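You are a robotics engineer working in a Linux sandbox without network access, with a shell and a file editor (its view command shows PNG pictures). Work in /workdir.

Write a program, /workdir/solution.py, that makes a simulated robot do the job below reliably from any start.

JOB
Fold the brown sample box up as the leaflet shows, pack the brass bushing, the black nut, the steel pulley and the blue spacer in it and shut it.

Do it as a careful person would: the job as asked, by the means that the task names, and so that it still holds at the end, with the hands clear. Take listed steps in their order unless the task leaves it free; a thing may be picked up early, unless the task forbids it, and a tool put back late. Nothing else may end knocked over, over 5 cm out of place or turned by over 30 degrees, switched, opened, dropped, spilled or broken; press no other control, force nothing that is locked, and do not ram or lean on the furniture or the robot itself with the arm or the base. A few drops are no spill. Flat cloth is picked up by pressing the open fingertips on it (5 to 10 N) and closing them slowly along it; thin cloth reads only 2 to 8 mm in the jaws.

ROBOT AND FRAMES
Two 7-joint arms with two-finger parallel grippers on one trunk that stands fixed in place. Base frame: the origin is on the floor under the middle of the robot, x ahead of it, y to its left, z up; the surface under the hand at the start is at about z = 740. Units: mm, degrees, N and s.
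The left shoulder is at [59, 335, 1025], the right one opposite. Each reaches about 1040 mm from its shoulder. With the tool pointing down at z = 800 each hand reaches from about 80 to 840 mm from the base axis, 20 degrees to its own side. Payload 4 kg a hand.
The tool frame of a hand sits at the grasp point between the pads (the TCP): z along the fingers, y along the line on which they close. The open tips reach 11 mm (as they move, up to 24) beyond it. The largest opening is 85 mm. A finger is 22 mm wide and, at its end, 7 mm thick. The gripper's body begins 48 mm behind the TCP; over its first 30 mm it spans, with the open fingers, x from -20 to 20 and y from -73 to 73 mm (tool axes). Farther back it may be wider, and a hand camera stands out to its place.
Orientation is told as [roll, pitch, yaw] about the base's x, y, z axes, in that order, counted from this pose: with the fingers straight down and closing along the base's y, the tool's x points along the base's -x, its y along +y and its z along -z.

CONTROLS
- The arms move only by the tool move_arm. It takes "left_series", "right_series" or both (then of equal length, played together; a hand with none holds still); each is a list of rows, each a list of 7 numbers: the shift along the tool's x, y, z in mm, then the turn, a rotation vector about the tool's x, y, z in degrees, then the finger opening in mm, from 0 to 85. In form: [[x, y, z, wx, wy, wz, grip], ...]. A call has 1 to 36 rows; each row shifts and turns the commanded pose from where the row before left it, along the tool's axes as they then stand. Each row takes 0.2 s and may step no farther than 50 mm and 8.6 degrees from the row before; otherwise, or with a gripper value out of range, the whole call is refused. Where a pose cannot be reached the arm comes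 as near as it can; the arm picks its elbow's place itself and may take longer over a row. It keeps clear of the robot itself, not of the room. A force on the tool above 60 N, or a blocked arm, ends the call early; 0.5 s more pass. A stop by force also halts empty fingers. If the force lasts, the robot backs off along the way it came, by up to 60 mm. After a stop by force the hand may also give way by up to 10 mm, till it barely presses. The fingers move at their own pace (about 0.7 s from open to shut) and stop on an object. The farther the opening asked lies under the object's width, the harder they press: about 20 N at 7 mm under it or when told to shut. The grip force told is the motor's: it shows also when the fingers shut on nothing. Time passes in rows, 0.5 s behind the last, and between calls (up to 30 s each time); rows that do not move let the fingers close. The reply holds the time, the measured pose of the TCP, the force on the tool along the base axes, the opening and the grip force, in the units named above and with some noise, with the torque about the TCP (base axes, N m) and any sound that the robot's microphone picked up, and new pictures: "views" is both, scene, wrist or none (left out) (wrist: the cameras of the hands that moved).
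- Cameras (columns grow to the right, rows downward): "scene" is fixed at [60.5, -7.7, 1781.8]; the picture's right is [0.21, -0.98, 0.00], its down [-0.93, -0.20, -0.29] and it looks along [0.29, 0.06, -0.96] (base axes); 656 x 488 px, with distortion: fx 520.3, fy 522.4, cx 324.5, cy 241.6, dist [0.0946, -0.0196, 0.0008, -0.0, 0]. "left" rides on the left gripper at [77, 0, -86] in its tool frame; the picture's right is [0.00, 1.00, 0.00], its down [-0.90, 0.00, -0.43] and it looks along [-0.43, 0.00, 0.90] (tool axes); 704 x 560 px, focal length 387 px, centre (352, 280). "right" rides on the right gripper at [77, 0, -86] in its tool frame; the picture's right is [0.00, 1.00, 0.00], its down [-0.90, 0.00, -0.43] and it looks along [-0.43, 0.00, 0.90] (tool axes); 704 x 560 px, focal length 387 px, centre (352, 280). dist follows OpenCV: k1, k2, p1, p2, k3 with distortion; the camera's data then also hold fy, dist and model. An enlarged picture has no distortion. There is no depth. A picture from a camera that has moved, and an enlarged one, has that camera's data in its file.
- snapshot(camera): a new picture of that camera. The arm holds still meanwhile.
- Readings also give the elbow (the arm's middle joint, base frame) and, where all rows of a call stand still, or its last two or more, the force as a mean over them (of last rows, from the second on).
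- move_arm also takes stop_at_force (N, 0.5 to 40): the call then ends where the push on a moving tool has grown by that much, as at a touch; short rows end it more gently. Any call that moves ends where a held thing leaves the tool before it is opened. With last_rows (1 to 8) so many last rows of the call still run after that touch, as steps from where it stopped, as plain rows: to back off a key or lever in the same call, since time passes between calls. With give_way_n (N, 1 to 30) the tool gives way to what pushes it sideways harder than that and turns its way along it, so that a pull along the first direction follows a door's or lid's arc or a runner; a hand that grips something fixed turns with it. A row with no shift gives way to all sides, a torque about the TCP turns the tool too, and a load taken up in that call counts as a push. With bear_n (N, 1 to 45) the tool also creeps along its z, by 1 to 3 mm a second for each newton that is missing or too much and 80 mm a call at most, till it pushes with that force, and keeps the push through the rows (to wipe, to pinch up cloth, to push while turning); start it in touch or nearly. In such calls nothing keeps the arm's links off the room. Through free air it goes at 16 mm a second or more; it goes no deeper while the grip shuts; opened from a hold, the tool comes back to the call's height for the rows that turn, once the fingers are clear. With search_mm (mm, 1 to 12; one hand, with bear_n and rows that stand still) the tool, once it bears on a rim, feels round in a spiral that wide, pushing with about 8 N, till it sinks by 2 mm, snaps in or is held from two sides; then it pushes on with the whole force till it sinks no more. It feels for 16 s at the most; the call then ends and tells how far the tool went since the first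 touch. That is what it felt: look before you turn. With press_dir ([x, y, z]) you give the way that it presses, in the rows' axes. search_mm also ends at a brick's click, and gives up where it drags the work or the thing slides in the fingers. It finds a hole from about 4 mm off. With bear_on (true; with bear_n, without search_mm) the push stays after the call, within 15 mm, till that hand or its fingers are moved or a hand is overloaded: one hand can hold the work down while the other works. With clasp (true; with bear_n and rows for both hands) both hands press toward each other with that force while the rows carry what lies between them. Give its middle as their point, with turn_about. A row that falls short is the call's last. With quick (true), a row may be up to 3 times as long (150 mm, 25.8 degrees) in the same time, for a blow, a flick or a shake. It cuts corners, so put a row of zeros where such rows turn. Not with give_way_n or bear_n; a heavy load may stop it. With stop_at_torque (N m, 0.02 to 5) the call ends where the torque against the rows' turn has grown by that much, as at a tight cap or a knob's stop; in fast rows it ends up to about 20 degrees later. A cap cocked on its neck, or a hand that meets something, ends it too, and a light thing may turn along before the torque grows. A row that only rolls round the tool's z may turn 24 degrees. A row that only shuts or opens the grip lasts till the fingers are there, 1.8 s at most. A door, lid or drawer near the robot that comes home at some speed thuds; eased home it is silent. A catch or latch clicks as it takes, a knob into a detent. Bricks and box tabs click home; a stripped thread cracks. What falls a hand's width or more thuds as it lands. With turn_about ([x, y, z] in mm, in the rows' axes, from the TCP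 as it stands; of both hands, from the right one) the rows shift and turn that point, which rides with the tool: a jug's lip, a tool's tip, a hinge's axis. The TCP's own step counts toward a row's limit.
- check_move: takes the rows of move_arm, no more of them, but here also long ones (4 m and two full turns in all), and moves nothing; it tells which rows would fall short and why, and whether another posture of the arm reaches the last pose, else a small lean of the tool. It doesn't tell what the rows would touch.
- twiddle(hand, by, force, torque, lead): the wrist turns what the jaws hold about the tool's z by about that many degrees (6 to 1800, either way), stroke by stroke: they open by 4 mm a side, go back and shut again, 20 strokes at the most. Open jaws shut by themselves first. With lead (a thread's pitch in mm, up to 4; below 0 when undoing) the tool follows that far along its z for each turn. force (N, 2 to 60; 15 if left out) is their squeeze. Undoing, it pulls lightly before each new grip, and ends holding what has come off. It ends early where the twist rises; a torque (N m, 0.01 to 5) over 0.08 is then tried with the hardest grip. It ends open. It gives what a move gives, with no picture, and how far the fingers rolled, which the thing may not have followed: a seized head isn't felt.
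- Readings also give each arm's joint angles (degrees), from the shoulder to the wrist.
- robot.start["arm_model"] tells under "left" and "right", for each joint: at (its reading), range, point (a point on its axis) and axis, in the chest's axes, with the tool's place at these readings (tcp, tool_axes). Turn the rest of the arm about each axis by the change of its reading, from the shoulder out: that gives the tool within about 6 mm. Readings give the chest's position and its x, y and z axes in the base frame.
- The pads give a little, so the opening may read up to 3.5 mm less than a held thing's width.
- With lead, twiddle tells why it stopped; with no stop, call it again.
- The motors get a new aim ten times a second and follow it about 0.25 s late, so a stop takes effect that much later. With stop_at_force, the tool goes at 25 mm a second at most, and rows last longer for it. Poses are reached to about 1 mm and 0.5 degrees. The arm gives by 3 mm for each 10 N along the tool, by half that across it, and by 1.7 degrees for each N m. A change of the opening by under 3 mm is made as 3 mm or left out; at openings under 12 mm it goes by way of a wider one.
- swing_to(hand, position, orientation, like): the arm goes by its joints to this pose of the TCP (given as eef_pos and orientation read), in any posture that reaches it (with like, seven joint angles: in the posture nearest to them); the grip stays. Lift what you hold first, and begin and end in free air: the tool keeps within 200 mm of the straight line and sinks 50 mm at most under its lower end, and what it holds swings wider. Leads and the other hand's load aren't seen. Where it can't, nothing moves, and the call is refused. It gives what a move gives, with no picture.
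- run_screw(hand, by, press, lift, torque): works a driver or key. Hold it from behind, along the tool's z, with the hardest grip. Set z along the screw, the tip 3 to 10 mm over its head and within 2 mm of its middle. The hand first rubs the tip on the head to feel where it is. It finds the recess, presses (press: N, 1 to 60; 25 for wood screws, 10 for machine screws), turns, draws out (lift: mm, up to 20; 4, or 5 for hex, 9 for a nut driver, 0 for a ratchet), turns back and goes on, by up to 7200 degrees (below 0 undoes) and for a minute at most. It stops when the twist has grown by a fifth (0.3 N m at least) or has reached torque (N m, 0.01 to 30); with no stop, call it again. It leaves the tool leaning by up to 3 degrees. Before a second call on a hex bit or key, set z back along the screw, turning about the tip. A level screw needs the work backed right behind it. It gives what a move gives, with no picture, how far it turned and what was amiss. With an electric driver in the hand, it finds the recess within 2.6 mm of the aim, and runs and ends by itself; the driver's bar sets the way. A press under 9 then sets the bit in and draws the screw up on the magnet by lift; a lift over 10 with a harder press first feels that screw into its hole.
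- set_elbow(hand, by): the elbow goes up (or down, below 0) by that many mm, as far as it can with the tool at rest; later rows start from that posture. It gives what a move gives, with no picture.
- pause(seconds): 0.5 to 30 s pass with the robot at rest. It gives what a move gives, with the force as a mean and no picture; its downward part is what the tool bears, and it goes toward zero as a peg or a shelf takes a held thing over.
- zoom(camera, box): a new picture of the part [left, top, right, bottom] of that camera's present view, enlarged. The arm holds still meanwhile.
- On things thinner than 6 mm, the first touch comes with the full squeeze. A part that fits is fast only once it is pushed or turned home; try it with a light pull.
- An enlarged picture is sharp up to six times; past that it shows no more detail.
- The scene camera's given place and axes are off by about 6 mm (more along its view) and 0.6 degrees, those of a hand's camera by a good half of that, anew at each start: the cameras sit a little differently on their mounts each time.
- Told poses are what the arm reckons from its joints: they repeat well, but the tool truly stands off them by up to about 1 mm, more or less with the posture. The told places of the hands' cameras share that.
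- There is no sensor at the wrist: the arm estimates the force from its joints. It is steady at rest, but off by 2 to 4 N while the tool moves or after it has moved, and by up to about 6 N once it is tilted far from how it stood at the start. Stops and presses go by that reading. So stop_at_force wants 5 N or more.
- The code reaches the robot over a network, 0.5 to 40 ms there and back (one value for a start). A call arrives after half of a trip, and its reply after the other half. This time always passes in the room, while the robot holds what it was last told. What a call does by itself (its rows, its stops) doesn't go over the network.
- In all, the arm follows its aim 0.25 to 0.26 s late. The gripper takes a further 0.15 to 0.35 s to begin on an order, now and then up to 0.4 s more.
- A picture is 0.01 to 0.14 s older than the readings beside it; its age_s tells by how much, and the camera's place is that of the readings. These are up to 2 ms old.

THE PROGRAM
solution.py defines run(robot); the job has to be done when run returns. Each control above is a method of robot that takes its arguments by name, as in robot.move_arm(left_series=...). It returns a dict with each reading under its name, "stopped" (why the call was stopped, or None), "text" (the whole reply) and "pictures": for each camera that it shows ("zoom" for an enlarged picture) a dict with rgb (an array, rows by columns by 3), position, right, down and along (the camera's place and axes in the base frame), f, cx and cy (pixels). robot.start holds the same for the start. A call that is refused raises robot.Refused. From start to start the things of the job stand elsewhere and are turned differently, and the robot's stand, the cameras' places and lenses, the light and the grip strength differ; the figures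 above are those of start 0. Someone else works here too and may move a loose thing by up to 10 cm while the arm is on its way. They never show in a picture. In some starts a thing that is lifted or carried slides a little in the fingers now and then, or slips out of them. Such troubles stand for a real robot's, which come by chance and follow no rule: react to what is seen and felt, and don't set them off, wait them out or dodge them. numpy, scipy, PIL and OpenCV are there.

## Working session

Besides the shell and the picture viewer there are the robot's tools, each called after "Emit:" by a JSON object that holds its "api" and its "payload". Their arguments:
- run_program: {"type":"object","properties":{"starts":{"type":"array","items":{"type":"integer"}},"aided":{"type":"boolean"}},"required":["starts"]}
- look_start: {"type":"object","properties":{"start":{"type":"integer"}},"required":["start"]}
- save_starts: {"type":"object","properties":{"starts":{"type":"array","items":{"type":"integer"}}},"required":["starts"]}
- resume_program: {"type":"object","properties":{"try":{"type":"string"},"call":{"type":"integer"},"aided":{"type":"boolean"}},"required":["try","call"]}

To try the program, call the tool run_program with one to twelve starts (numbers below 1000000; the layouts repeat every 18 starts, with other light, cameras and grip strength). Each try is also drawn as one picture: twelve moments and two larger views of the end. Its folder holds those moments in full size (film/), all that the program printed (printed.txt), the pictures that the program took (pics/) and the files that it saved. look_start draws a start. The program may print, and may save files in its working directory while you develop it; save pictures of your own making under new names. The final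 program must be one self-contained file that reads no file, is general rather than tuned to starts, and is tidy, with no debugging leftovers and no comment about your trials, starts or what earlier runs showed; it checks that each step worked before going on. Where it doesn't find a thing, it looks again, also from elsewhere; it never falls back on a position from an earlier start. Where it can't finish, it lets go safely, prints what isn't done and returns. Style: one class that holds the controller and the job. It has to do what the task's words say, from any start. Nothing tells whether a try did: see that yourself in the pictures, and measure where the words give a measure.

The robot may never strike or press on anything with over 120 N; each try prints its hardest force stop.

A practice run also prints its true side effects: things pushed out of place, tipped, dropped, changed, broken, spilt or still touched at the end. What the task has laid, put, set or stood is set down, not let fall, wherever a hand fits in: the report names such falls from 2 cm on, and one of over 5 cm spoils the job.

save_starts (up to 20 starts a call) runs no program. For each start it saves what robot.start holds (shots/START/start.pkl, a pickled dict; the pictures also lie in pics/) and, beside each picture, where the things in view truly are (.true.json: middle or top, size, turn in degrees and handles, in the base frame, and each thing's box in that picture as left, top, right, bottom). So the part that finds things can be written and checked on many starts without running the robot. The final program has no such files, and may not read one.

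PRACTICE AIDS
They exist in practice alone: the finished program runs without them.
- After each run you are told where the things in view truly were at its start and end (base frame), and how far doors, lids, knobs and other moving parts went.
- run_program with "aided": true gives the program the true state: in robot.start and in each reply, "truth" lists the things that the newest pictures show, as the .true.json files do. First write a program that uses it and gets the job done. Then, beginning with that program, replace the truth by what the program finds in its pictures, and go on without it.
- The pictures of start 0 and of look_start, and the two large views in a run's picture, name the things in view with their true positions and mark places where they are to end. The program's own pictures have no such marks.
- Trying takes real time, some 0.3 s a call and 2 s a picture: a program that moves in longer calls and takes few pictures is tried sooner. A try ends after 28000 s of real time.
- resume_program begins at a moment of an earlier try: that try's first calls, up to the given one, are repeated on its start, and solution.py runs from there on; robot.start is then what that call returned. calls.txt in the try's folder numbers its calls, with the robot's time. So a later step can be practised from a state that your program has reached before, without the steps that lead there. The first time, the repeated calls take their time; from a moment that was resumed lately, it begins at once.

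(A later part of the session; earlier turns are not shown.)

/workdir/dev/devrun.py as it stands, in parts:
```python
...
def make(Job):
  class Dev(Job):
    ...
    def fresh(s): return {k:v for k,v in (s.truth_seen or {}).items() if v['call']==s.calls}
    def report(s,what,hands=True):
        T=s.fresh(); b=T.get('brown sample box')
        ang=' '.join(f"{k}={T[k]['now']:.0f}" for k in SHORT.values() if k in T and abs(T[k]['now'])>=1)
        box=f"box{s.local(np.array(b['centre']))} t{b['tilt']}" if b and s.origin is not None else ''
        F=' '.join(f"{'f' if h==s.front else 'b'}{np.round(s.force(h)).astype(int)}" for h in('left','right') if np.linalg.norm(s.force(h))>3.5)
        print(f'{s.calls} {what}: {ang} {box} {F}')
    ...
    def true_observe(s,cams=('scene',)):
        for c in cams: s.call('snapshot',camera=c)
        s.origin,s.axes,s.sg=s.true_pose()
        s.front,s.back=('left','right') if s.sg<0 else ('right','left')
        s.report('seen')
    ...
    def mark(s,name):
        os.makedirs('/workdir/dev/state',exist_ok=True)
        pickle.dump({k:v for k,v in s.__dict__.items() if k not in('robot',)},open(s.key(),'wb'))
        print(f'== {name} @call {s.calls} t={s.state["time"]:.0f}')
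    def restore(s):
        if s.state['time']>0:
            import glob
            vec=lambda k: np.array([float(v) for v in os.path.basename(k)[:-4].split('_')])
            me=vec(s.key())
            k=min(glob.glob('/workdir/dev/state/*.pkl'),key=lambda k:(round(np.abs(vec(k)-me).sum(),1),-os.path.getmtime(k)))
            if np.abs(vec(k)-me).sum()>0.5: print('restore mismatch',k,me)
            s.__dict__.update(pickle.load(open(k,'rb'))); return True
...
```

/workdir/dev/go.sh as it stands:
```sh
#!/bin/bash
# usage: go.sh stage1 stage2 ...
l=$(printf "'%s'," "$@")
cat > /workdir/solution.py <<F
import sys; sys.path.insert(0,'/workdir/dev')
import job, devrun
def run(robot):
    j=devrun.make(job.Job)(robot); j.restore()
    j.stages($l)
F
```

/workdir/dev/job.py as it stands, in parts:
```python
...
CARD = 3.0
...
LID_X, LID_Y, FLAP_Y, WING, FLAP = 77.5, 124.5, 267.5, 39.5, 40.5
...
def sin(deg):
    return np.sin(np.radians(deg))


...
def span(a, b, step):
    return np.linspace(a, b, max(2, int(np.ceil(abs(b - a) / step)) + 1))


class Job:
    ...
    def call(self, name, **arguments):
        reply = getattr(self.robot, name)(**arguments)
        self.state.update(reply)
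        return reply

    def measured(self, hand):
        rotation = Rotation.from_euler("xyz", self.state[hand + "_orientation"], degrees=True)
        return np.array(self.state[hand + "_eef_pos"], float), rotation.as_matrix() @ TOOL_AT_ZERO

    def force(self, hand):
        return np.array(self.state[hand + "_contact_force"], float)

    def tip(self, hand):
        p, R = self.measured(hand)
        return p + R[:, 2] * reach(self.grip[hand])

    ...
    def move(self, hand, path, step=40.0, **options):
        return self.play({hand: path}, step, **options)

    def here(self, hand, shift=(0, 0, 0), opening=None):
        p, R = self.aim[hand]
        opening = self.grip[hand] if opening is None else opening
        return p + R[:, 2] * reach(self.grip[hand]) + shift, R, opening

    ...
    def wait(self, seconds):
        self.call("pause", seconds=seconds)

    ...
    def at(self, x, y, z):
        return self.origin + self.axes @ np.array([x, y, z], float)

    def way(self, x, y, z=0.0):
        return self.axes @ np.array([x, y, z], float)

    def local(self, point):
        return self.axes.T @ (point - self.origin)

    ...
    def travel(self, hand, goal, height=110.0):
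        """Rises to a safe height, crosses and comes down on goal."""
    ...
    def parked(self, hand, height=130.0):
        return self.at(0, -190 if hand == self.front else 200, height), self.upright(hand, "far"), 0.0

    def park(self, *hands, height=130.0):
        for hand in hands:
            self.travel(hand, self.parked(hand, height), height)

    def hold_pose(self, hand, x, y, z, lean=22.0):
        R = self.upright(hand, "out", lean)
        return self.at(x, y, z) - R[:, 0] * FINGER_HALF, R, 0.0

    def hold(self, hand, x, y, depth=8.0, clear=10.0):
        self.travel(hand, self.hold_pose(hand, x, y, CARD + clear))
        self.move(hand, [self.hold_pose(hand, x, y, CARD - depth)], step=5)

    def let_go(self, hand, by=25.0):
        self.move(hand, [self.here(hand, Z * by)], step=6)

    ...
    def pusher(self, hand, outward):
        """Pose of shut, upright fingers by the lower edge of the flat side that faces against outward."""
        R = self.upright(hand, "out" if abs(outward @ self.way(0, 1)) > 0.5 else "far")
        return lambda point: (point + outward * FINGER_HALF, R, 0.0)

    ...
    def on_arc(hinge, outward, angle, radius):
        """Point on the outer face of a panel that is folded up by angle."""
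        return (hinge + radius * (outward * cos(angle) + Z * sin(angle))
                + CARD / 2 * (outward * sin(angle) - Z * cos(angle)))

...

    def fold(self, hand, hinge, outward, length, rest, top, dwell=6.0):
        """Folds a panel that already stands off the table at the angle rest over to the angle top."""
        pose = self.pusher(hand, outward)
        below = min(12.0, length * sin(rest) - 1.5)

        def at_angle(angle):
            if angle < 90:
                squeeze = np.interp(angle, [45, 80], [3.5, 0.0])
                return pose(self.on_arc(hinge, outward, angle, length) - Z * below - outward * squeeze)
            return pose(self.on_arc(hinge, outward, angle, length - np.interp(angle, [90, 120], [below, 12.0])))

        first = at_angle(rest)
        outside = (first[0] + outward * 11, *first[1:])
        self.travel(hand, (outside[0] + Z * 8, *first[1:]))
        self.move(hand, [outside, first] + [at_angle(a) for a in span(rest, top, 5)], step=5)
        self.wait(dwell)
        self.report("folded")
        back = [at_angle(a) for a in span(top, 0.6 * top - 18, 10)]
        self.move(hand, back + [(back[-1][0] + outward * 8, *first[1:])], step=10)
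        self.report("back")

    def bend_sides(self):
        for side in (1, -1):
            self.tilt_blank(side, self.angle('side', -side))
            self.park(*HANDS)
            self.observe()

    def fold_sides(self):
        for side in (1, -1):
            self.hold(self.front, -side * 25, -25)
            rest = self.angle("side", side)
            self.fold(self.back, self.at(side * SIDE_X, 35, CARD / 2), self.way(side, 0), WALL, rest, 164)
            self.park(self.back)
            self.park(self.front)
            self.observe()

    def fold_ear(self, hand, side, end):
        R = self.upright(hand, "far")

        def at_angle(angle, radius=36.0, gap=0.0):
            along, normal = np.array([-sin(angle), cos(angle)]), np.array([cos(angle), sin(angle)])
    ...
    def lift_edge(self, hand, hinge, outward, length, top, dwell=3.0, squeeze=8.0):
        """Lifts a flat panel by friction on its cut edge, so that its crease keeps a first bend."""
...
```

View /workdir/pics/a.png

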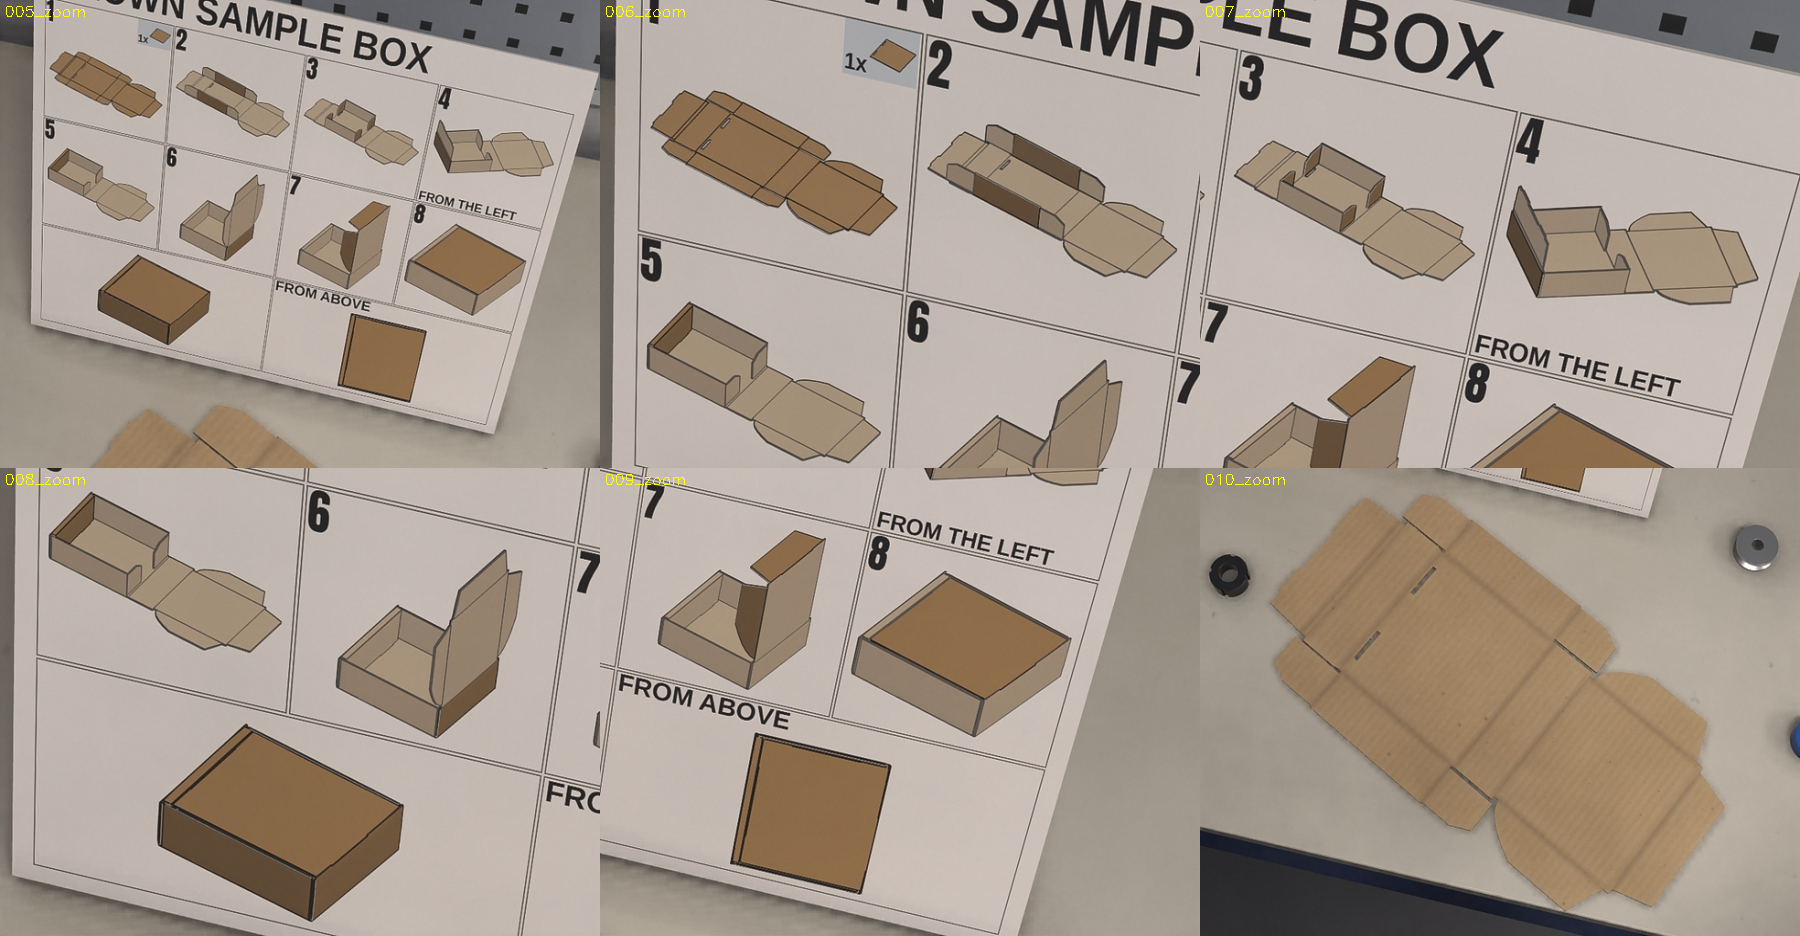

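```bash
cd /workdir; python3 - <<'E'
import re
s=open('dev/job.py').read()
s=s.replace("-190 if hand == self.front else 200, height)","-190 if hand == self.front else 320, height)")
open('dev/job.py','w').write(s)
E
cat > solution.py <<'E'
import sys; sys.path.insert(0,'/workdir/dev')
import job, devrun, lib, pickle
from job import *
def run(robot):
    j=devrun.make(job.Job)(robot); j.restore()
    s=j
    s.park(s.back)
    s.mark('b')
    for side,sq in ((1,11),(-1,14)):
        s.hold(s.front, -side * 15, 165, depth=14)
        s.lift_edge(s.back, s.at(side * LID_X, 215, CARD / 2), s.way(side, 0), WING, 50, squeeze=sq)
        s.park(s.back)
        s.let_go(s.front)
    s.park(s.front)
    s.observe()
    s.mark('c')
E
tail -5 runs/035_start12/calls.txt
```

```text
171 350.9 s move_arm
172 352.9 s swing_to
173 353.8 s move_arm
174 353.8 s snapshot
175 354.8 s move_arm
```

Emit:
{"api": "resume_program", "payload": {"try": "035_start12", "call": 174, "aided": true}}

```text
start 12: the program ran to its end; ended at 427 s after 37 calls; force stops 0; side effects: none; picture: runs/036_start12/film.png
truly, at the start (base frame, mm): brown sample box middle [414.0, 45.0, 741.0], turned -178.0 degrees; brass bushing middle [615.0, 244.0, 750.0], turned 145.0 degrees; brown sample box inside top [414.0, 43.0, 743.0], turned -178.0 degrees; black nut middle [607.0, 132.0, 748.0], turned -98.0 degrees; steel pulley middle [294.0, -296.0, 749.0], turned -67.0 degrees; blue spacer middle [400.0, -359.0, 749.0], turned 98.0 degrees; brown sample box lid flap middle [422.0, -242.0, 741.0], turned to 0.0 degrees (shut 90.0, open 0.0); brown sample box left front ear middle [517.0, 150.0, 741.0], turned to -0.0 degrees (shut 90.0, open 0.0); brown sample box left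 lid wing middle [515.0, -152.0, 741.0], turned to 0.0 degrees (shut 90.0, open 0.0); brown sample box lid middle [419.0, -151.0, 741.0], turned to 0.0 degrees (shut 90.0, open 0.0); brown sample box inner wall middle [410.0, 200.0, 741.0], turned to 0.0 degrees (shut 90.0, open 0.0); brown sample box wall top middle [411.0, 173.0, 741.0], turned to -0.0 degrees (shut 90.0, open 0.0); brown sample box front wall middle [411.0, 146.0, 741.0], turned to -0.0 degrees (shut 90.0, open 0.0); brown sample box right lid wing middle [324.0, -157.0, 741.0], turned to 0.0 degrees (shut 90.0, open 0.0); brown sample box left side middle [520.0, 48.0, 741.0], turned to -0.0 degrees (shut 90.0, open 0.0); brown sample box back wall middle [417.0, -56.0, 741.0], turned to -0.0 degrees (shut 90.0, open 0.0)
truly, at the end (base frame, mm): brown sample box middle [430.0, 57.0, 742.0], turned -177.0 degrees; brass bushing middle [615.0, 244.0, 750.0], turned 145.0 degrees; brown sample box inside top [430.0, 56.0, 743.0], turned -177.0 degrees; black nut middle [607.0, 132.0, 748.0], turned -98.0 degrees; steel pulley middle [294.0, -296.0, 749.0], turned -67.0 degrees; blue spacer middle [400.0, -359.0, 749.0], turned 98.0 degrees; brown sample box lid flap middle [444.0, -230.0, 742.0], turned to 0.1 degrees (shut 90.0, open 0.0); brown sample box wall top middle [426.0, 131.0, 790.0], turned to 81.3 degrees (shut 90.0, open 0.0); brown sample box front wall middle [426.0, 134.0, 766.0], turned to 89.5 degrees (shut 90.0, open 0.0); brown sample box inner wall middle [427.0, 127.0, 767.0], turned to 97.7 degrees (shut 90.0, open 0.0); brown sample box left front ear middle [479.0, 133.0, 766.0], turned to 89.6 degrees (shut 90.0, open 0.0); brown sample box lid middle [439.0, -139.0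, 741.0], turned to 0.0 degrees (shut 90.0, open 0.0); brown sample box left lid wing middle [534.0, -137.0, 748.0], turned to 20.0 degrees (shut 90.0, open 0.0); brown sample box right lid wing middle [345.0, -146.0, 745.0], turned to 10.3 degrees (shut 90.0, open 0.0); brown sample box right side middle [349.0, 53.0, 766.0], turned to 90.0 degrees (shut 90.0, open 0.0); brown sample box left side middle [512.0, 61.0, 766.0], turned to 88.8 degrees (shut 90.0, open 0.0)
truly, parts that move: brown sample box lid flap turns from 90 (shut) to 0 (open) degrees: 0 at the start, 0 to 0.1 on the way, 0.1 at the end; brown sample box left front ear turns from 90 (shut) to 0 (open) degrees: -0 at the start, -0 to 89.6 on the way, 89.6 at the end; brown sample box left lid wing turns from 90 (shut) to 0 (open) degrees: 0 at the start, 0 to 20 on the way, 20 at the end; brown sample box lid turns from 90 (shut) to 0 (open) degrees: 0 at the start, -0.2 to 0.1 on the way, 0 at the end; brown sample box inner wall turns from 90 (shut) to 0 (open) degrees: 0 at the start, 0 to 97.7 on the way, 97.7 at the end; brown sample box wall top turns from 90 (shut) to 0 (open) degrees: -0 at the start, -0 to 81.3 on the way, 81.3 at the end; brown sample box front wall turns from 90 (shut) to 0 (open) degrees: -0 at the start, -0 to 89.5 on the way, 89.5 at the end; brown sample box right lid wing turns from 90 (shut) to 0 (open) degrees: 0 at the start, 0 to 23.7 on the way, 10.3 at the end
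== b @call 177 t=358
  !swing 179 left sag 24 dev [30.9 29.5 31.9] err 0.3 t 8.1 [  20.1   40.8  -35.4   95.2   14.4   33.5 -148.8]
186 lifted: Ls=89 Rs=90 Lbe=91 Rbe=96 wt=81 iw=98 Rw=1 box[0.8 2.3 1.7] t0 f[-7  2 23] b[13 -3  5]
188 released: Ls=89 Rs=90 Lbe=91 Rbe=96 wt=81 iw=98 Rw=1 box[0.8 2.3 1.7] t0 f[-7  2 23]
201 lifted: Ls=89 Rs=90 Lfe=90 Lbe=91 Rbe=96 wt=81 iw=98 Rw=23 box[7.7 3.6 1.7] t0 f[ 5  1 16] b[-12  -6   0]
203 released: Ls=89 Rs=90 Lfe=90 Lbe=91 Rbe=96 wt=81 iw=98 Rw=10 box[7.7 3.6 1.7] t0 f[ 4  1 17]
  !swing 209 left sag 31 dev [27.6 25.2 31.3] err 0.7 t 7.9 [ 32.9  20.2  26.5 115.2 -12.3  47.2  -2.5]
211 seen: Ls=89 Rs=90 Lfe=90 fw=90 wt=81 iw=98 Lw=20 Rw=10 box[0.2 0.2 1.7] t0 
== c @call 211 t=427
```

```bash
cd /workdir; python3 - <<'E'
s=open('dev/job.py').read()
a=s.index("    def hold(self"); b=s.index("    def let_go")
s=s[:a]+'''    def hold(self, hand, x, y, force=20.0):
        self.travel(hand, self.hold_pose(hand, x, y, CARD + 10))
        idle, depth = self.force(hand)[2], 0.0
        for _ in range(3):
            missing = force - (self.force(hand)[2] - idle)
            if missing < 3:
                break
            depth += missing / 2.3
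            self.move(hand, [self.hold_pose(hand, x, y, CARD - depth)], step=5)
        self.report(f"hold {depth:.1f}")

'''+s[b:]
a=s.index("    def fold(self"); b=s.index("    def bend_sides")
s=s[:a]+'''    def fold(self, hand, hinge, outward, length, rest, top, dwell=6.0):
        """Folds a panel from the angle rest to the angle top: first by friction on its cut edge, then by its face."""
        pose = self.pusher(hand, outward)
        overlap = min(12.0, length * sin(rest) + 2.5)

        def at_angle(angle, squeeze=None):
            if angle >= 90:
                return pose(self.on_arc(hinge, outward, angle, length - 12))
            squeeze = np.interp(angle, [15, 45, 80], [11, 5, 0]) if squeeze is None else squeeze
            below = np.interp(angle, [55, 85], [overlap, 12])
            return pose(self.on_arc(hinge, outward, angle, length) - Z * below - outward * squeeze)

        outside = at_angle(rest, -8)
        self.travel(hand, (outside[0] + Z * 10, *outside[1:]))
        self.move(hand, [outside, at_angle(rest)], step=3)
        self.report("squeezed")
        self.move(hand, [at_angle(a) for a in span(rest, 60, 4)], step=6)
        self.report("60")
        self.move(hand, [at_angle(a) for a in span(60, top, 5)], step=6)
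        self.wait(dwell)
        self.report("folded")
        back = [at_angle(a, 0) for a in span(top, 0.6 * top - 18, 10)]
        self.move(hand, back + [(back[-1][0] + outward * 8, *outside[1:])], step=10)

    def fold_wings(self):
        for side in (1, -1):
            self.hold(self.front, -side * 15, 165, 30)
            self.fold(self.back, self.at(side * LID_X, 215, CARD / 2), self.way(side, 0), WING, self.angle("wing", side), 165)
            self.park(self.back)
            self.park(self.front)
            self.observe()

    def fold_flap(self, top=135):
        self.hold(self.front, 0, 165, 30)
        self.fold(self.back, self.at(0, FLAP_Y, CARD / 2), self.way(0, 1), FLAP, self.angle("flap"), top)
        self.park(self.back)
        self.park(self.front)
        self.observe()

'''+s[b:]
open('dev/job.py','w').write(s)
s=open('dev/devrun.py').read()
s=s.replace("""        for c in cams: s.call('snapshot',camera=c)
        s.origin""","""        T={}
        for c in ('left','right')+tuple(cams): s.call('snapshot',camera=c); T.update(s.fresh())
        for v in T.values(): v['call']=s.calls
        s.origin""")
open('dev/devrun.py','w').write(s)
E
dev/go.sh fold_wings fold_flap
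```

```text
(no output)
```

Emit:
{"api": "resume_program", "payload": {"try": "036_start12", "call": 177, "aided": true}}

```text
start 12: the program ran to its end; ended at 521 s after 66 calls; force stops 0; side effects: none; picture: runs/037_start12/film.png
truly, at the start (base frame, mm): brown sample box middle [414.0, 45.0, 741.0], turned -178.0 degrees; brass bushing middle [615.0, 244.0, 750.0], turned 145.0 degrees; brown sample box inside top [414.0, 43.0, 743.0], turned -178.0 degrees; black nut middle [607.0, 132.0, 748.0], turned -98.0 degrees; steel pulley middle [294.0, -296.0, 749.0], turned -67.0 degrees; blue spacer middle [400.0, -359.0, 749.0], turned 98.0 degrees; brown sample box lid flap middle [422.0, -242.0, 741.0], turned to 0.0 degrees (shut 90.0, open 0.0); brown sample box left front ear middle [517.0, 150.0, 741.0], turned to -0.0 degrees (shut 90.0, open 0.0); brown sample box left lid wing middle [515.0, -152.0, 741.0], turned to 0.0 degrees (shut 90.0, open 0.0); brown sample box lid middle [419.0, -151.0, 741.0], turned to 0.0 degrees (shut 90.0, open 0.0); brown sample box inner wall middle [410.0, 200.0, 741.0], turned to 0.0 degrees (shut 90.0, open 0.0); brown sample box wall top middle [411.0, 173.0, 741.0], turned to -0.0 degrees (shut 90.0, open 0.0); brown sample box front wall middle [411.0, 146.0, 741.0], turned to -0.0 degrees (shut 90.0, open 0.0); brown sample box right lid wing middle [324.0, -157.0, 741.0], turned to 0.0 degrees (shut 90.0, open 0.0); brown sample box left side middle [520.0, 48.0, 741.0], turned to -0.0 degrees (shut 90.0, open 0.0); brown sample box back wall middle [417.0, -56.0, 741.0], turned to -0.0 degrees (shut 90.0, open 0.0)
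truly, at the end (base frame, mm): brown sample box middle [431.0, 56.0, 742.0], turned -178.0 degrees; brass bushing middle [615.0, 244.0, 750.0], turned 145.0 degrees; brown sample box inside top [431.0, 54.0, 743.0], turned -178.0 degrees; black nut middle [607.0, 132.0, 748.0], turned -98.0 degrees; steel pulley middle [294.0, -296.0, 749.0], turned -67.0 degrees; blue spacer middle [400.0, -359.0, 749.0], turned 98.0 degrees; brown sample box lid flap middle [443.0, -215.0, 761.0], turned to 78.8 degrees (shut 90.0, open 0.0); brown sample box wall top middle [428.0, 130.0, 790.0], turned to 81.4 degrees (shut 90.0, open 0.0); brown sample box front wall middle [428.0, 133.0, 766.0], turned to 89.5 degrees (shut 90.0, open 0.0); brown sample box inner wall middle [428.0, 126.0, 767.0], turned to 97.7 degrees (shut 90.0, open 0.0); brown sample box left front ear middle [481.0, 132.0, 766.0], turned to 89.6 degrees (shut 90.0, open 0.0); brown sample box left lid wing middle [515.0, -140.0, 760.0], turned to 94.4 degrees (shut 90.0, open 0.0); brown sample box lid middle [440.0, -140.0, 741.0], turned to 0.1 degrees (shut 90.0, open 0.0); brown sample box right lid wing middle [344.0, -147.0, 742.0], turned to 0.3 degrees (shut 90.0, open 0.0); brown sample box right side middle [350.0, 53.0, 766.0], turned to 90.0 degrees (shut 90.0, open 0.0); brown sample box left side middle [513.0, 60.0, 766.0], turned to 88.8 degrees (shut 90.0, open 0.0)
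truly, parts that move: brown sample box lid flap turns from 90 (shut) to 0 (open) degrees: 0 at the start, 0 to 134.9 on the way, 78.8 at the end; brown sample box left front ear turns from 90 (shut) to 0 (open) degrees: -0 at the start, -0 to 89.6 on the way, 89.6 at the end; brown sample box left lid wing turns from 90 (shut) to 0 (open) degrees: 0 at the start, 0 to 160.5 on the way, 94.4 at the end; brown sample box lid turns from 90 (shut) to 0 (open) degrees: 0 at the start, -0.1 to 0.2 on the way, 0.1 at the end; brown sample box inner wall turns from 90 (shut) to 0 (open) degrees: 0 at the start, 0 to 97.7 on the way, 97.7 at the end; brown sample box wall top turns from 90 (shut) to 0 (open) degrees: -0 at the start, -0 to 81.4 on the way, 81.4 at the end; brown sample box front wall turns from 90 (shut) to 0 (open) degrees: -0 at the start, -0 to 89.5 on the way, 89.5 at the end; brown sample box right lid wing turns from 90 (shut) to 0 (open) degrees: 0 at the start, 0 to 1.1 on the way, 0.3 at the end
== fold_wings @call 177 t=358
  !swing 179 left sag 25 dev [31.  30.1 32.6] err 0.6 t 8.1 [  19.8   40.8  -35.8   95.6   14.8   32.9 -149. ]
182 hold 17.4: Ls=89 Rs=90 Lbe=91 Rbe=96 iw=98 Lw=1 Rw=1 box[-0.1  0.2  1.7] t0 f[-7  8 32]
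186 squeezed: Ls=89 Rs=90 Lbe=91 Rbe=96 Lw=1 Rw=1 box[1.8 1.3 1.7] t0 f[-7  8 31] b[14  1  0]
187 60: Ls=89 Rs=90 Lbe=91 Rbe=96 Lw=54 Rw=1 box[1.8 1.3 1.7] t0 f[-7  7 31] b[ 7 -1  3]
189 folded: Ls=89 Rs=90 Lbe=91 Rbe=96 iw=98 Lw=160 Rw=1 box[1.8 2.3 1.7] t0 f[-7  7 31] b[-1  1  4]
  !swing 195 left sag 33 dev [30.  26.2 32.7] err 0.6 t 8.1 [ 33.1  20.3  26.6 115.2 -12.1  47.1  -2.6]
199 seen: Ls=89 Rs=90 Lfe=90 fw=90 wt=81 iw=98 Lw=94 Rw=1 box[ 0.  -0.2  1.7] t0 
  !swing 201 left sag 25 dev [27.6 28.7 32.6] err 0.4 t 7.9 [  18.2   43.5  -36.2   90.5   14.4   36.5 -145.3]
204 hold 17.4: Ls=89 Rs=90 Lbe=91 Rbe=96 iw=98 Lw=94 Rw=1 box[-0.   0.8  1.7] t0 f[-8  7 29]
208 squeezed: Ls=89 Rs=90 Lbe=91 Rbe=96 iw=98 Lw=94 Rw=1 box[2.  0.9 1.7] t0 f[-5  6 29] b[-14   0  12]
209 60: Ls=89 Rs=90 Lbe=91 Rbe=96 iw=98 Lw=94 box[1.9 2.9 1.7] t0 f[-2  5 27]
211 folded: Ls=89 Rs=90 Lbe=91 Rbe=96 iw=98 Lw=94 box[2.9 3.  1.7] t0 f[-2  5 27]
  !swing 217 left sag 33 dev [26.3 24.9 32.9] err 0.4 t 7.9 [ 32.1  20.7  25.4 114.3 -11.8  47.5  -2.3]
221 seen: Ls=89 Rs=90 Lfe=90 fw=90 wt=81 iw=98 Lw=94 box[ 0.4 -0.4  1.7] t0 
== fold_flap @call 221 t=462
  !swing 223 left sag 23 dev [29.9 27.5 30.4] err 0.2 t 8.0 [  19.9   42.2  -34.7   92.1   13.3   35.2 -146.1]
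226 hold 18.2: Ls=89 Rs=90 Lbe=91 Rbe=96 iw=98 Lw=94 box[0.4 0.6 1.7] t0 f[-6  8 31]
230 squeezed: Ls=89 Rs=90 Lbe=91 Rbe=96 iw=98 Lw=94 box[0.4 0.6 1.7] t0 f[-6  8 31] b[  0 -18   9]
231 60: Ls=89 Rs=90 Lbe=91 Rbe=96 iw=98 Lw=94 flap=58 box[0.4 0.6 1.7] t0 f[-6  8 30] b[ 3 -9  7]
233 folded: Ls=89 Rs=90 Lbe=91 Rbe=96 iw=98 Lw=94 flap=135 box[0.4 0.6 1.7] t0 f[-6  7 30]
  !swing 239 left sag 33 dev [27.8 24.9 32.7] err 0.4 t 8.0 [ 32.4  20.7  25.3 114.3 -11.5  47.3  -3.5]
243 seen: Ls=89 Rs=90 Lfe=90 fw=90 wt=81 iw=98 Lw=94 flap=79 box[-0.3  0.3  1.7] t0 
== end @call 243 t=520
```

```bash
cd /workdir; cat > solution.py <<'E'
import sys; sys.path.insert(0,'/workdir/dev')
import job, devrun, lib, pickle
from job import *
def run(robot):
    j=devrun.make(job.Job)(robot); j.restore()
    s=j
    side=-1; hand=s.back
    s.hold(s.front, -side * 15, 165, 30)
    hinge, outward, length = s.at(side * LID_X, 215, CARD / 2), s.way(side, 0), WING
    pose=s.pusher(hand,outward)
    at=lambda a,sq,below=2.5: pose(s.on_arc(hinge, outward, a, length) - Z * below - outward * sq)
    o=at(0,-8); s.travel(hand,(o[0]+Z*10,*o[1:])); s.mark('m')
    def rep(w):
        p,R=s.measured(hand); T=s.fresh()
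        print(w,'tip',s.local(s.tip(hand))+[11,0,0],'aim',s.local(s.here(hand)[0])+[11,0,0],'tilt',np.degrees(s.axes.T@R[:,2])[:2],'F',s.force(hand),'Rw',T.get('Rw',{}).get('now'),'H',s.force(s.front))
    rep('above')
    s.move(hand,[o],step=3); rep('down')
    for sq in (0,5,11):
        s.move(hand,[at(0,sq)],step=3); rep(f'sq{sq}')
    for a in (3,6,9,12,15,20,25,30):
        s.move(hand,[at(a,np.interp(a,[15,45],[11,5]))],step=3); rep(f'a{a}')
E
```

```text
(no output)
```

Emit:
{"api": "resume_program", "payload": {"try": "037_start12", "call": 243, "aided": true}}

```text
start 12: the program ran to its end; ended at 548 s after 20 calls; force stops 0; side effects: sample box lid is still touched; picture: runs/038_start12/film.png
truly, at the start (base frame, mm): brown sample box middle [414.0, 45.0, 741.0], turned -178.0 degrees; brass bushing middle [615.0, 244.0, 750.0], turned 145.0 degrees; brown sample box inside top [414.0, 43.0, 743.0], turned -178.0 degrees; black nut middle [607.0, 132.0, 748.0], turned -98.0 degrees; steel pulley middle [294.0, -296.0, 749.0], turned -67.0 degrees; blue spacer middle [400.0, -359.0, 749.0], turned 98.0 degrees; brown sample box lid flap middle [422.0, -242.0, 741.0], turned to 0.0 degrees (shut 90.0, open 0.0); brown sample box left front ear middle [517.0, 150.0, 741.0], turned to -0.0 degrees (shut 90.0, open 0.0); brown sample box left lid wing middle [515.0, -152.0, 741.0], turned to 0.0 degrees (shut 90.0, open 0.0); brown sample box lid middle [419.0, -151.0, 741.0], turned to 0.0 degrees (shut 90.0, open 0.0); brown sample box inner wall middle [410.0, 200.0, 741.0], turned to 0.0 degrees (shut 90.0, open 0.0); brown sample box wall top middle [411.0, 173.0, 741.0], turned to -0.0 degrees (shut 90.0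, open 0.0); brown sample box front wall middle [411.0, 146.0, 741.0], turned to -0.0 degrees (shut 90.0, open 0.0); brown sample box right lid wing middle [324.0, -157.0, 741.0], turned to 0.0 degrees (shut 90.0, open 0.0); brown sample box left side middle [520.0, 48.0, 741.0], turned to -0.0 degrees (shut 90.0, open 0.0); brown sample box back wall middle [417.0, -56.0, 741.0], turned to -0.0 degrees (shut 90.0, open 0.0)
truly, at the end (base frame, mm): brown sample box middle [434.0, 54.0, 742.0], turned -177.0 degrees; brass bushing middle [615.0, 244.0, 750.0], turned 145.0 degrees; brown sample box inside top [435.0, 52.0, 743.0], turned -177.0 degrees; black nut middle [607.0, 132.0, 748.0], turned -98.0 degrees; steel pulley middle [294.0, -296.0, 749.0], turned -67.0 degrees; blue spacer middle [400.0, -359.0, 749.0], turned 98.0 degrees; brown sample box lid middle [444.0, -142.0, 741.0], turned to 0.1 degrees (shut 90.0, open 0.0); brown sample box right lid wing middle [349.0, -150.0, 741.0], turned to 0.1 degrees (shut 90.0, open 0.0); brown sample box left lid wing middle [520.0, -142.0, 760.0], turned to 94.4 degrees (shut 90.0, open 0.0); brown sample box back wall middle [439.0, -47.0, 741.0], turned to -0.1 degrees (shut 90.0, open 0.0); brown sample box lid flap middle [448.0, -217.0, 761.0], turned to 78.8 degrees (shut 90.0, open 0.0); brown sample box right back ear middle [383.0, -19.0, 766.0], turned to 95.8 degrees (shut 90.0, open 0.0); brown sample box left side middle [516.0, 58.0, 766.0], turned to 88.8 degrees (shut 90.0, open 0.0); brown sample box right side middle [353.0, 50.0, 766.0], turned to 90.0 degrees (shut 90.0, open 0.0); brown sample box inner wall middle [431.0, 123.0, 767.0], turned to 97.7 degrees (shut 90.0, open 0.0);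 brown sample box wall top middle [431.0, 127.0, 790.0], turned to 81.4 degrees (shut 90.0, open 0.0)
truly, parts that move: brown sample box lid flap turns from 90 (shut) to 0 (open) degrees: 0 at the start, 0 to 134.9 on the way, 78.8 at the end; brown sample box left front ear turns from 90 (shut) to 0 (open) degrees: -0 at the start, -0 to 89.6 on the way, 89.6 at the end; brown sample box left lid wing turns from 90 (shut) to 0 (open) degrees: 0 at the start, 0 to 160.5 on the way, 94.4 at the end; brown sample box lid turns from 90 (shut) to 0 (open) degrees: 0 at the start, -0.1 to 0.2 on the way, 0.1 at the end; brown sample box inner wall turns from 90 (shut) to 0 (open) degrees: 0 at the start, 0 to 97.7 on the way, 97.7 at the end; brown sample box wall top turns from 90 (shut) to 0 (open) degrees: -0 at the start, -0 to 81.4 on the way, 81.4 at the end; brown sample box front wall turns from 90 (shut) to 0 (open) degrees: -0 at the start, -0 to 89.5 on the way, 89.5 at the end; brown sample box right lid wing turns from 90 (shut) to 0 (open) degrees: 0 at the start, 0 to 11.6 on the way, 0.1 at the end
  !swing 245 left sag 23 dev [27.9 26.2 29.9] err 0.1 t 7.9 [  19.4   43.4  -34.5   89.5   13.    37.1 -144.4]
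248 hold 17.9: Ls=89 Rs=90 Lbe=91 Rbe=96 iw=98 Lw=94 flap=79 box[0.7 0.4 1.7] t0 f[-8 10 29]
== m @call 251 t=537
above tip [-125.2  215.6    6.5] aim [-125.   215.     7.5] tilt [-0.1 -0. ] F [-1.2  1.9  0.1] Rw 0.3 H [-7.7  9.5 28.8]
down tip [-124.5  215.1   -0.1] aim [-125.   215.    -2.5] tilt [ 0.1 -0.1] F [-0.4 -0.5  8.3] Rw 0.3 H [-7.5  9.6 29. ]
sq0 tip [-119.6  215.1   -0. ] aim [-117.   215.    -2.5] tilt [-0.2 -0.1] F [-5.3 -0.1  8.1] Rw 0.3 H [-6.9  8.6 28.5]
sq5 tip [-116.1  214.8   -0.1] aim [-112.   215.    -2.5] tilt [-0.3 -0.1] F [-6.6  1.   9.2] Rw 0.2 H [-6.7  8.3 28.3]
sq11 tip [-114.6  215.6   -0. ] aim [-106.   215.    -2.5] tilt [-0.9  0. ] F [-12.7  -0.2  10.7] Rw 0.2 H [-4.6  7.5 27. ]
a3 tip [-113.7  216.     0.3] aim [-106.   215.    -0.4] tilt [-0.9  0.1] F [-10.5  -0.2   5.5] Rw 0.2 H [-3.9  6.7 26.6]
a6 tip [-112.5  217.     0.1] aim [-105.9  215.     1.6] tilt [-1.   0.2] F [-9.  -0.8  1.2] Rw 0.4 H [-3.1  5.7 26.2]
a9 tip [-112.2  217.2    1.9] aim [-105.7  215.     3.7] tilt [-0.9  0.2] F [-7.7  0.2  0. ] Rw 2.7 H [-2.3  5.4 25.6]
a12 tip [-111.9  217.3    3.2] aim [-105.4  215.     5.7] tilt [-0.9  0.2] F [-8.2 -1.3  0.6] Rw 4.6 H [-2.4  5.4 25.7]
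a15 tip [-111.8  217.4    5. ] aim [-105.   215.     7.8] tilt [-1.1  0.3] F [-8.2 -2.5 -0.3] Rw 7.5 H [-2.3  5.5 25.7]
a20 tip [-111.3  217.1    8.2] aim [-105.1  215.    11.1] tilt [-0.9  0.2] F [-8.2 -1.3 -1.9] Rw 11.6 H [-2.3  5.4 25.7]
a25 tip [-104.1  214.8   13.6] aim [-104.9  215.    14.3] tilt [ 0.  -0.1] F [0.3 1.4 1. ] Rw 0.1 H [-2.1  5.2 25.7]
a30 tip [-103.4  214.7   17.7] aim [-104.5  215.    17.5] tilt [ 0.1 -0.1] F [0.8 0.5 0.9] Rw 0.1 H [-2.1  5.2 25.6]
```

```bash
cd /workdir; python3 - <<'E'
s=open('dev/job.py').read()
a=s.index("    def fold(self"); b=s.index("    def fold_flap")
s=s[:a]+'''    def crack(self, hand, hinge, outward, length, top=32.0, squeeze=15.0):
        """Lifts a flat panel by friction on its cut edge, so that its crease keeps a first bend.

        Returns how far the blank gave way to the push."""
        pose = self.pusher(hand, outward)
        given = 0.0
        arc = lambda angle, inward: pose(self.on_arc(hinge - outward * given, outward, angle, length - inward) - Z * 2.5)
        self.travel(hand, pose(self.on_arc(hinge, outward, 0, length + 8) + Z * 8))
        self.move(hand, [arc(0, -8), arc(0, squeeze)], step=3)
        for _ in range(2):
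            missing = squeeze - (self.tip(hand) - self.here(hand)[0]) @ outward
            self.report(f"missing {missing:.1f}")
            if missing < 1:
                break
            given += 1.3 * missing
            self.move(hand, [arc(0, squeeze)], step=3)
        self.report(f"given {given:.1f}")
        self.move(hand, [arc(a, squeeze) for a in span(0, top, np.degrees(3 / length))], step=6)
        self.report("lifted")
        self.move(hand, [arc(a, squeeze) for a in span(top, 0.5 * top, np.degrees(5 / length))]
                  + [arc(0.5 * top, -8 - given)], step=6)
        self.report("released")
        return given

    def fold(self, hand, hinge, outward, length, rest, top, dwell=6.0):
        """Folds a panel that stands off the table at the angle rest over to the angle top."""
        pose = self.pusher(hand, outward)
        overlap = min(12.0, length * sin(rest))

        def at_angle(angle, squeeze=None):
            if angle >= 90:
                return pose(self.on_arc(hinge, outward, angle, length - 12))
            squeeze = np.interp(angle, [15, 45, 80], [8, 5, 0]) if squeeze is None else squeeze
            below = np.interp(angle, [55, 85], [overlap, 12])
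            return pose(self.on_arc(hinge, outward, angle, length) - Z * below - outward * squeeze)

        outside = at_angle(rest, -14)
        self.move(hand, [outside, at_angle(rest)], step=4)
        self.report("squeezed")
        self.move(hand, [at_angle(a) for a in span(rest, 60, 4)], step=6)
        self.report("60")
        self.move(hand, [at_angle(a) for a in span(60, top, 5)], step=6)
        self.wait(dwell)
        self.report("folded")
        back = [at_angle(a, 0) for a in span(top, 0.6 * top - 18, 10)]
        self.move(hand, back + [(back[-1][0] + outward * 8, *outside[1:])], step=10)

    def fold_wings(self):
        for side in (1, -1):
            if self.angle("wing", side) > 80:
                continue
            outward = self.way(side, 0)
            self.hold(self.front, -side * 35, 172, 33)
            given = self.crack(self.back, self.at(side * LID_X, 187, CARD / 2), outward, WING)
            self.fold(self.back, self.at(side * (LID_X - 0.6 * given), 225, CARD / 2), outward, WING, 8, 165)
            self.park(self.back)
            self.park(self.front)
            self.observe()

'''+s[b:]
open('dev/job.py','w').write(s)
E
dev/go.sh fold_wings
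```

```text
(no output)
```

Emit:
{"api": "resume_program", "payload": {"try": "037_start12", "call": 243, "aided": true}}

```text
start 12: the program ran to its end; ended at 584 s after 27 calls; force stops 0; side effects: none; picture: runs/039_start12/film.png
truly, at the start (base frame, mm): brown sample box middle [414.0, 45.0, 741.0], turned -178.0 degrees; brass bushing middle [615.0, 244.0, 750.0], turned 145.0 degrees; brown sample box inside top [414.0, 43.0, 743.0], turned -178.0 degrees; black nut middle [607.0, 132.0, 748.0], turned -98.0 degrees; steel pulley middle [294.0, -296.0, 749.0], turned -67.0 degrees; blue spacer middle [400.0, -359.0, 749.0], turned 98.0 degrees; brown sample box lid flap middle [422.0, -242.0, 741.0], turned to 0.0 degrees (shut 90.0, open 0.0); brown sample box left front ear middle [517.0, 150.0, 741.0], turned to -0.0 degrees (shut 90.0, open 0.0); brown sample box left lid wing middle [515.0, -152.0, 741.0], turned to 0.0 degrees (shut 90.0, open 0.0); brown sample box lid middle [419.0, -151.0, 741.0], turned to 0.0 degrees (shut 90.0, open 0.0); brown sample box inner wall middle [410.0, 200.0, 741.0], turned to 0.0 degrees (shut 90.0, open 0.0); brown sample box wall top middle [411.0, 173.0, 741.0], turned to -0.0 degrees (shut 90.0, open 0.0); brown sample box front wall middle [411.0, 146.0, 741.0], turned to -0.0 degrees (shut 90.0, open 0.0); brown sample box right lid wing middle [324.0, -157.0, 741.0], turned to 0.0 degrees (shut 90.0, open 0.0); brown sample box left side middle [520.0, 48.0, 741.0], turned to -0.0 degrees (shut 90.0, open 0.0); brown sample box back wall middle [417.0, -56.0, 741.0], turned to -0.0 degrees (shut 90.0, open 0.0)
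truly, at the end (base frame, mm): brown sample box middle [438.0, 54.0, 742.0], turned -178.0 degrees; brass bushing middle [615.0, 244.0, 750.0], turned 145.0 degrees; brown sample box inside top [438.0, 53.0, 743.0], turned -178.0 degrees; black nut middle [607.0, 132.0, 748.0], turned -98.0 degrees; steel pulley middle [294.0, -296.0, 749.0], turned -67.0 degrees; blue spacer middle [400.0, -359.0, 749.0], turned 98.0 degrees; brown sample box lid flap middle [447.0, -217.0, 761.0], turned to 78.7 degrees (shut 90.0, open 0.0); brown sample box wall top middle [435.0, 128.0, 790.0], turned to 81.4 degrees (shut 90.0, open 0.0); brown sample box front wall middle [435.0, 131.0, 766.0], turned to 89.5 degrees (shut 90.0, open 0.0); brown sample box inner wall middle [435.0, 124.0, 767.0], turned to 97.7 degrees (shut 90.0, open 0.0); brown sample box left front ear middle [488.0, 130.0, 766.0], turned to 89.6 degrees (shut 90.0, open 0.0); brown sample box lid middle [445.0, -142.0, 741.0], turned to 0.0 degrees (shut 90.0, open 0.0); brown sample box left lid wing middle [520.0, -142.0, 760.0], turned to 94.4 degrees (shut 90.0, open 0.0); brown sample box right lid wing middle [350.0, -148.0, 742.0], turned to 0.6 degrees (shut 90.0, open 0.0); brown sample box right side middle [356.0, 51.0, 766.0], turned to 90.0 degrees (shut 90.0, open 0.0); brown sample box left side middle [520.0, 57.0, 766.0], turned to 88.8 degrees (shut 90.0, open 0.0)
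truly, parts that move: brown sample box lid flap turns from 90 (shut) to 0 (open) degrees: 0 at the start, 0 to 78.8 on the way, 78.7 at the end; brown sample box left front ear turns from 90 (shut) to 0 (open) degrees: -0 at the start, -0 to 89.6 on the way, 89.6 at the end; brown sample box left lid wing turns from 90 (shut) to 0 (open) degrees: 0 at the start, 0 to 94.4 on the way, 94.4 at the end; brown sample box lid turns from 90 (shut) to 0 (open) degrees: 0 at the start, 0 to 0.2 on the way, 0 at the end; brown sample box inner wall turns from 90 (shut) to 0 (open) degrees: 0 at the start, 0 to 97.7 on the way, 97.7 at the end; brown sample box wall top turns from 90 (shut) to 0 (open) degrees: -0 at the start, -0 to 81.4 on the way, 81.4 at the end; brown sample box front wall turns from 90 (shut) to 0 (open) degrees: -0 at the start, -0 to 89.5 on the way, 89.5 at the end; brown sample box right lid wing turns from 90 (shut) to 0 (open) degrees: 0 at the start, 0 to 11 on the way, 0.6 at the end
== fold_wings @call 243 t=520
  !swing 245 left sag 25 dev [25.5 26.7 32.4] err 0.4 t 7.9 [  18.2   46.2  -36.9   85.    16.1   40.  -145.3]
248 hold 20.0: Ls=89 Rs=90 Lbe=91 Rbe=96 iw=98 Lw=94 flap=79 box[0.7 0.4 1.7] t0 f[-8  9 32]
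252 missing 4.2: Ls=89 Rs=90 Lbe=91 Rbe=96 iw=98 Lw=94 flap=79 box[4.6 2.5 1.7] t0 f[-3  5 28] b[-16   0  13]
253 missing 2.0: Ls=89 Rs=90 Lbe=91 Rbe=96 iw=98 Lw=94 flap=79 box[7.6 2.7 1.7] t0 f[ 0  4 26] b[-20  -2  14]
254 given 8.1: Ls=89 Rs=90 Lbe=91 Rbe=96 iw=98 Lw=94 flap=79 box[8.5 3.7 1.7] t0 f[ 2  3 26] b[-22  -2  14]
255 lifted: Ls=89 Rs=90 Lbe=91 Rbe=96 iw=98 Lw=94 Rw=11 flap=79 box[11.5  3.8  1.7] t0 f[ 5  2 24] b[-17   0   0]
256 released: Ls=89 Rs=90 Lbe=91 Rbe=96 iw=98 Lw=94 Rw=1 flap=79 box[11.5  3.8  1.7] t0 f[ 5  2 24]
257 squeezed: Ls=89 Rs=90 Lbe=91 Rbe=96 iw=98 Lw=94 Rw=1 flap=79 box[10.5  3.8  1.7] t0 f[ 5  2 24] b[-6  2  4]
258 60: Ls=89 Rs=90 Lbe=91 Rbe=96 iw=98 Lw=94 flap=79 box[10.5  3.8  1.7] t0 f[ 5  2 24]
260 folded: Ls=89 Rs=90 Lbe=91 Rbe=96 iw=98 Lw=94 flap=79 box[10.5  3.8  1.7] t0 f[ 4  2 24]
  !swing 266 left sag 34 dev [24.  24.  33.8] err 0.1 t 7.9 [ 32.3  20.8  25.3 114.1 -11.8  47.5  -3.1]
270 seen: Ls=89 Rs=90 Lfe=90 fw=90 wt=81 iw=98 Lw=94 flap=79 box[0.3 0.1 1.7] t0 
== end @call 270 t=584
```

```bash
cd /workdir; python3 - <<'E'
s=open('dev/job.py').read()
a=s.index("    def crack(self"); b=s.index("    def fold(self")
s=s[:a]+'''    def crack(self, hand, hinge, outward, length, top=42.0, squeeze=13.0):
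        """Lifts a flat panel by friction on its cut edge, so that its crease keeps a first bend.

        Returns how far the blank gave way to the push."""
        pose = self.pusher(hand, outward)
        arc = lambda angle, inward: pose(self.on_arc(hinge, outward, angle, length) - outward * inward - Z * 2.5)
        self.travel(hand, pose(self.on_arc(hinge, outward, 0, length + 8) + Z * 8))
        self.move(hand, [arc(0, -8), arc(0, squeeze)], step=3)
        given = squeeze - (self.tip(hand) - self.here(hand)[0]) @ outward
        squeeze += 2 * np.clip(given, 0, 5)
        self.move(hand, [arc(0, squeeze)], step=3)
        self.report(f"given {given:.1f}")
        self.move(hand, [arc(a, squeeze) for a in span(0, top, np.degrees(3 / length))], step=6)
        self.report("lifted")
        given = squeeze - (self.tip(hand) - self.here(hand)[0]) @ outward
        self.move(hand, [arc(a, squeeze) for a in span(top, 0.5 * top, np.degrees(5 / length))]
                  + [arc(0.5 * top, -10)], step=6)
        self.report(f"released {given:.1f}")
        return given

'''+s[b:]
s=s.replace("-side * 35, 172, 33)","-side * 35, 172, 38)")
open('dev/job.py','w').write(s)
E
dev/go.sh fold_wings
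```

```text
(no output)
```

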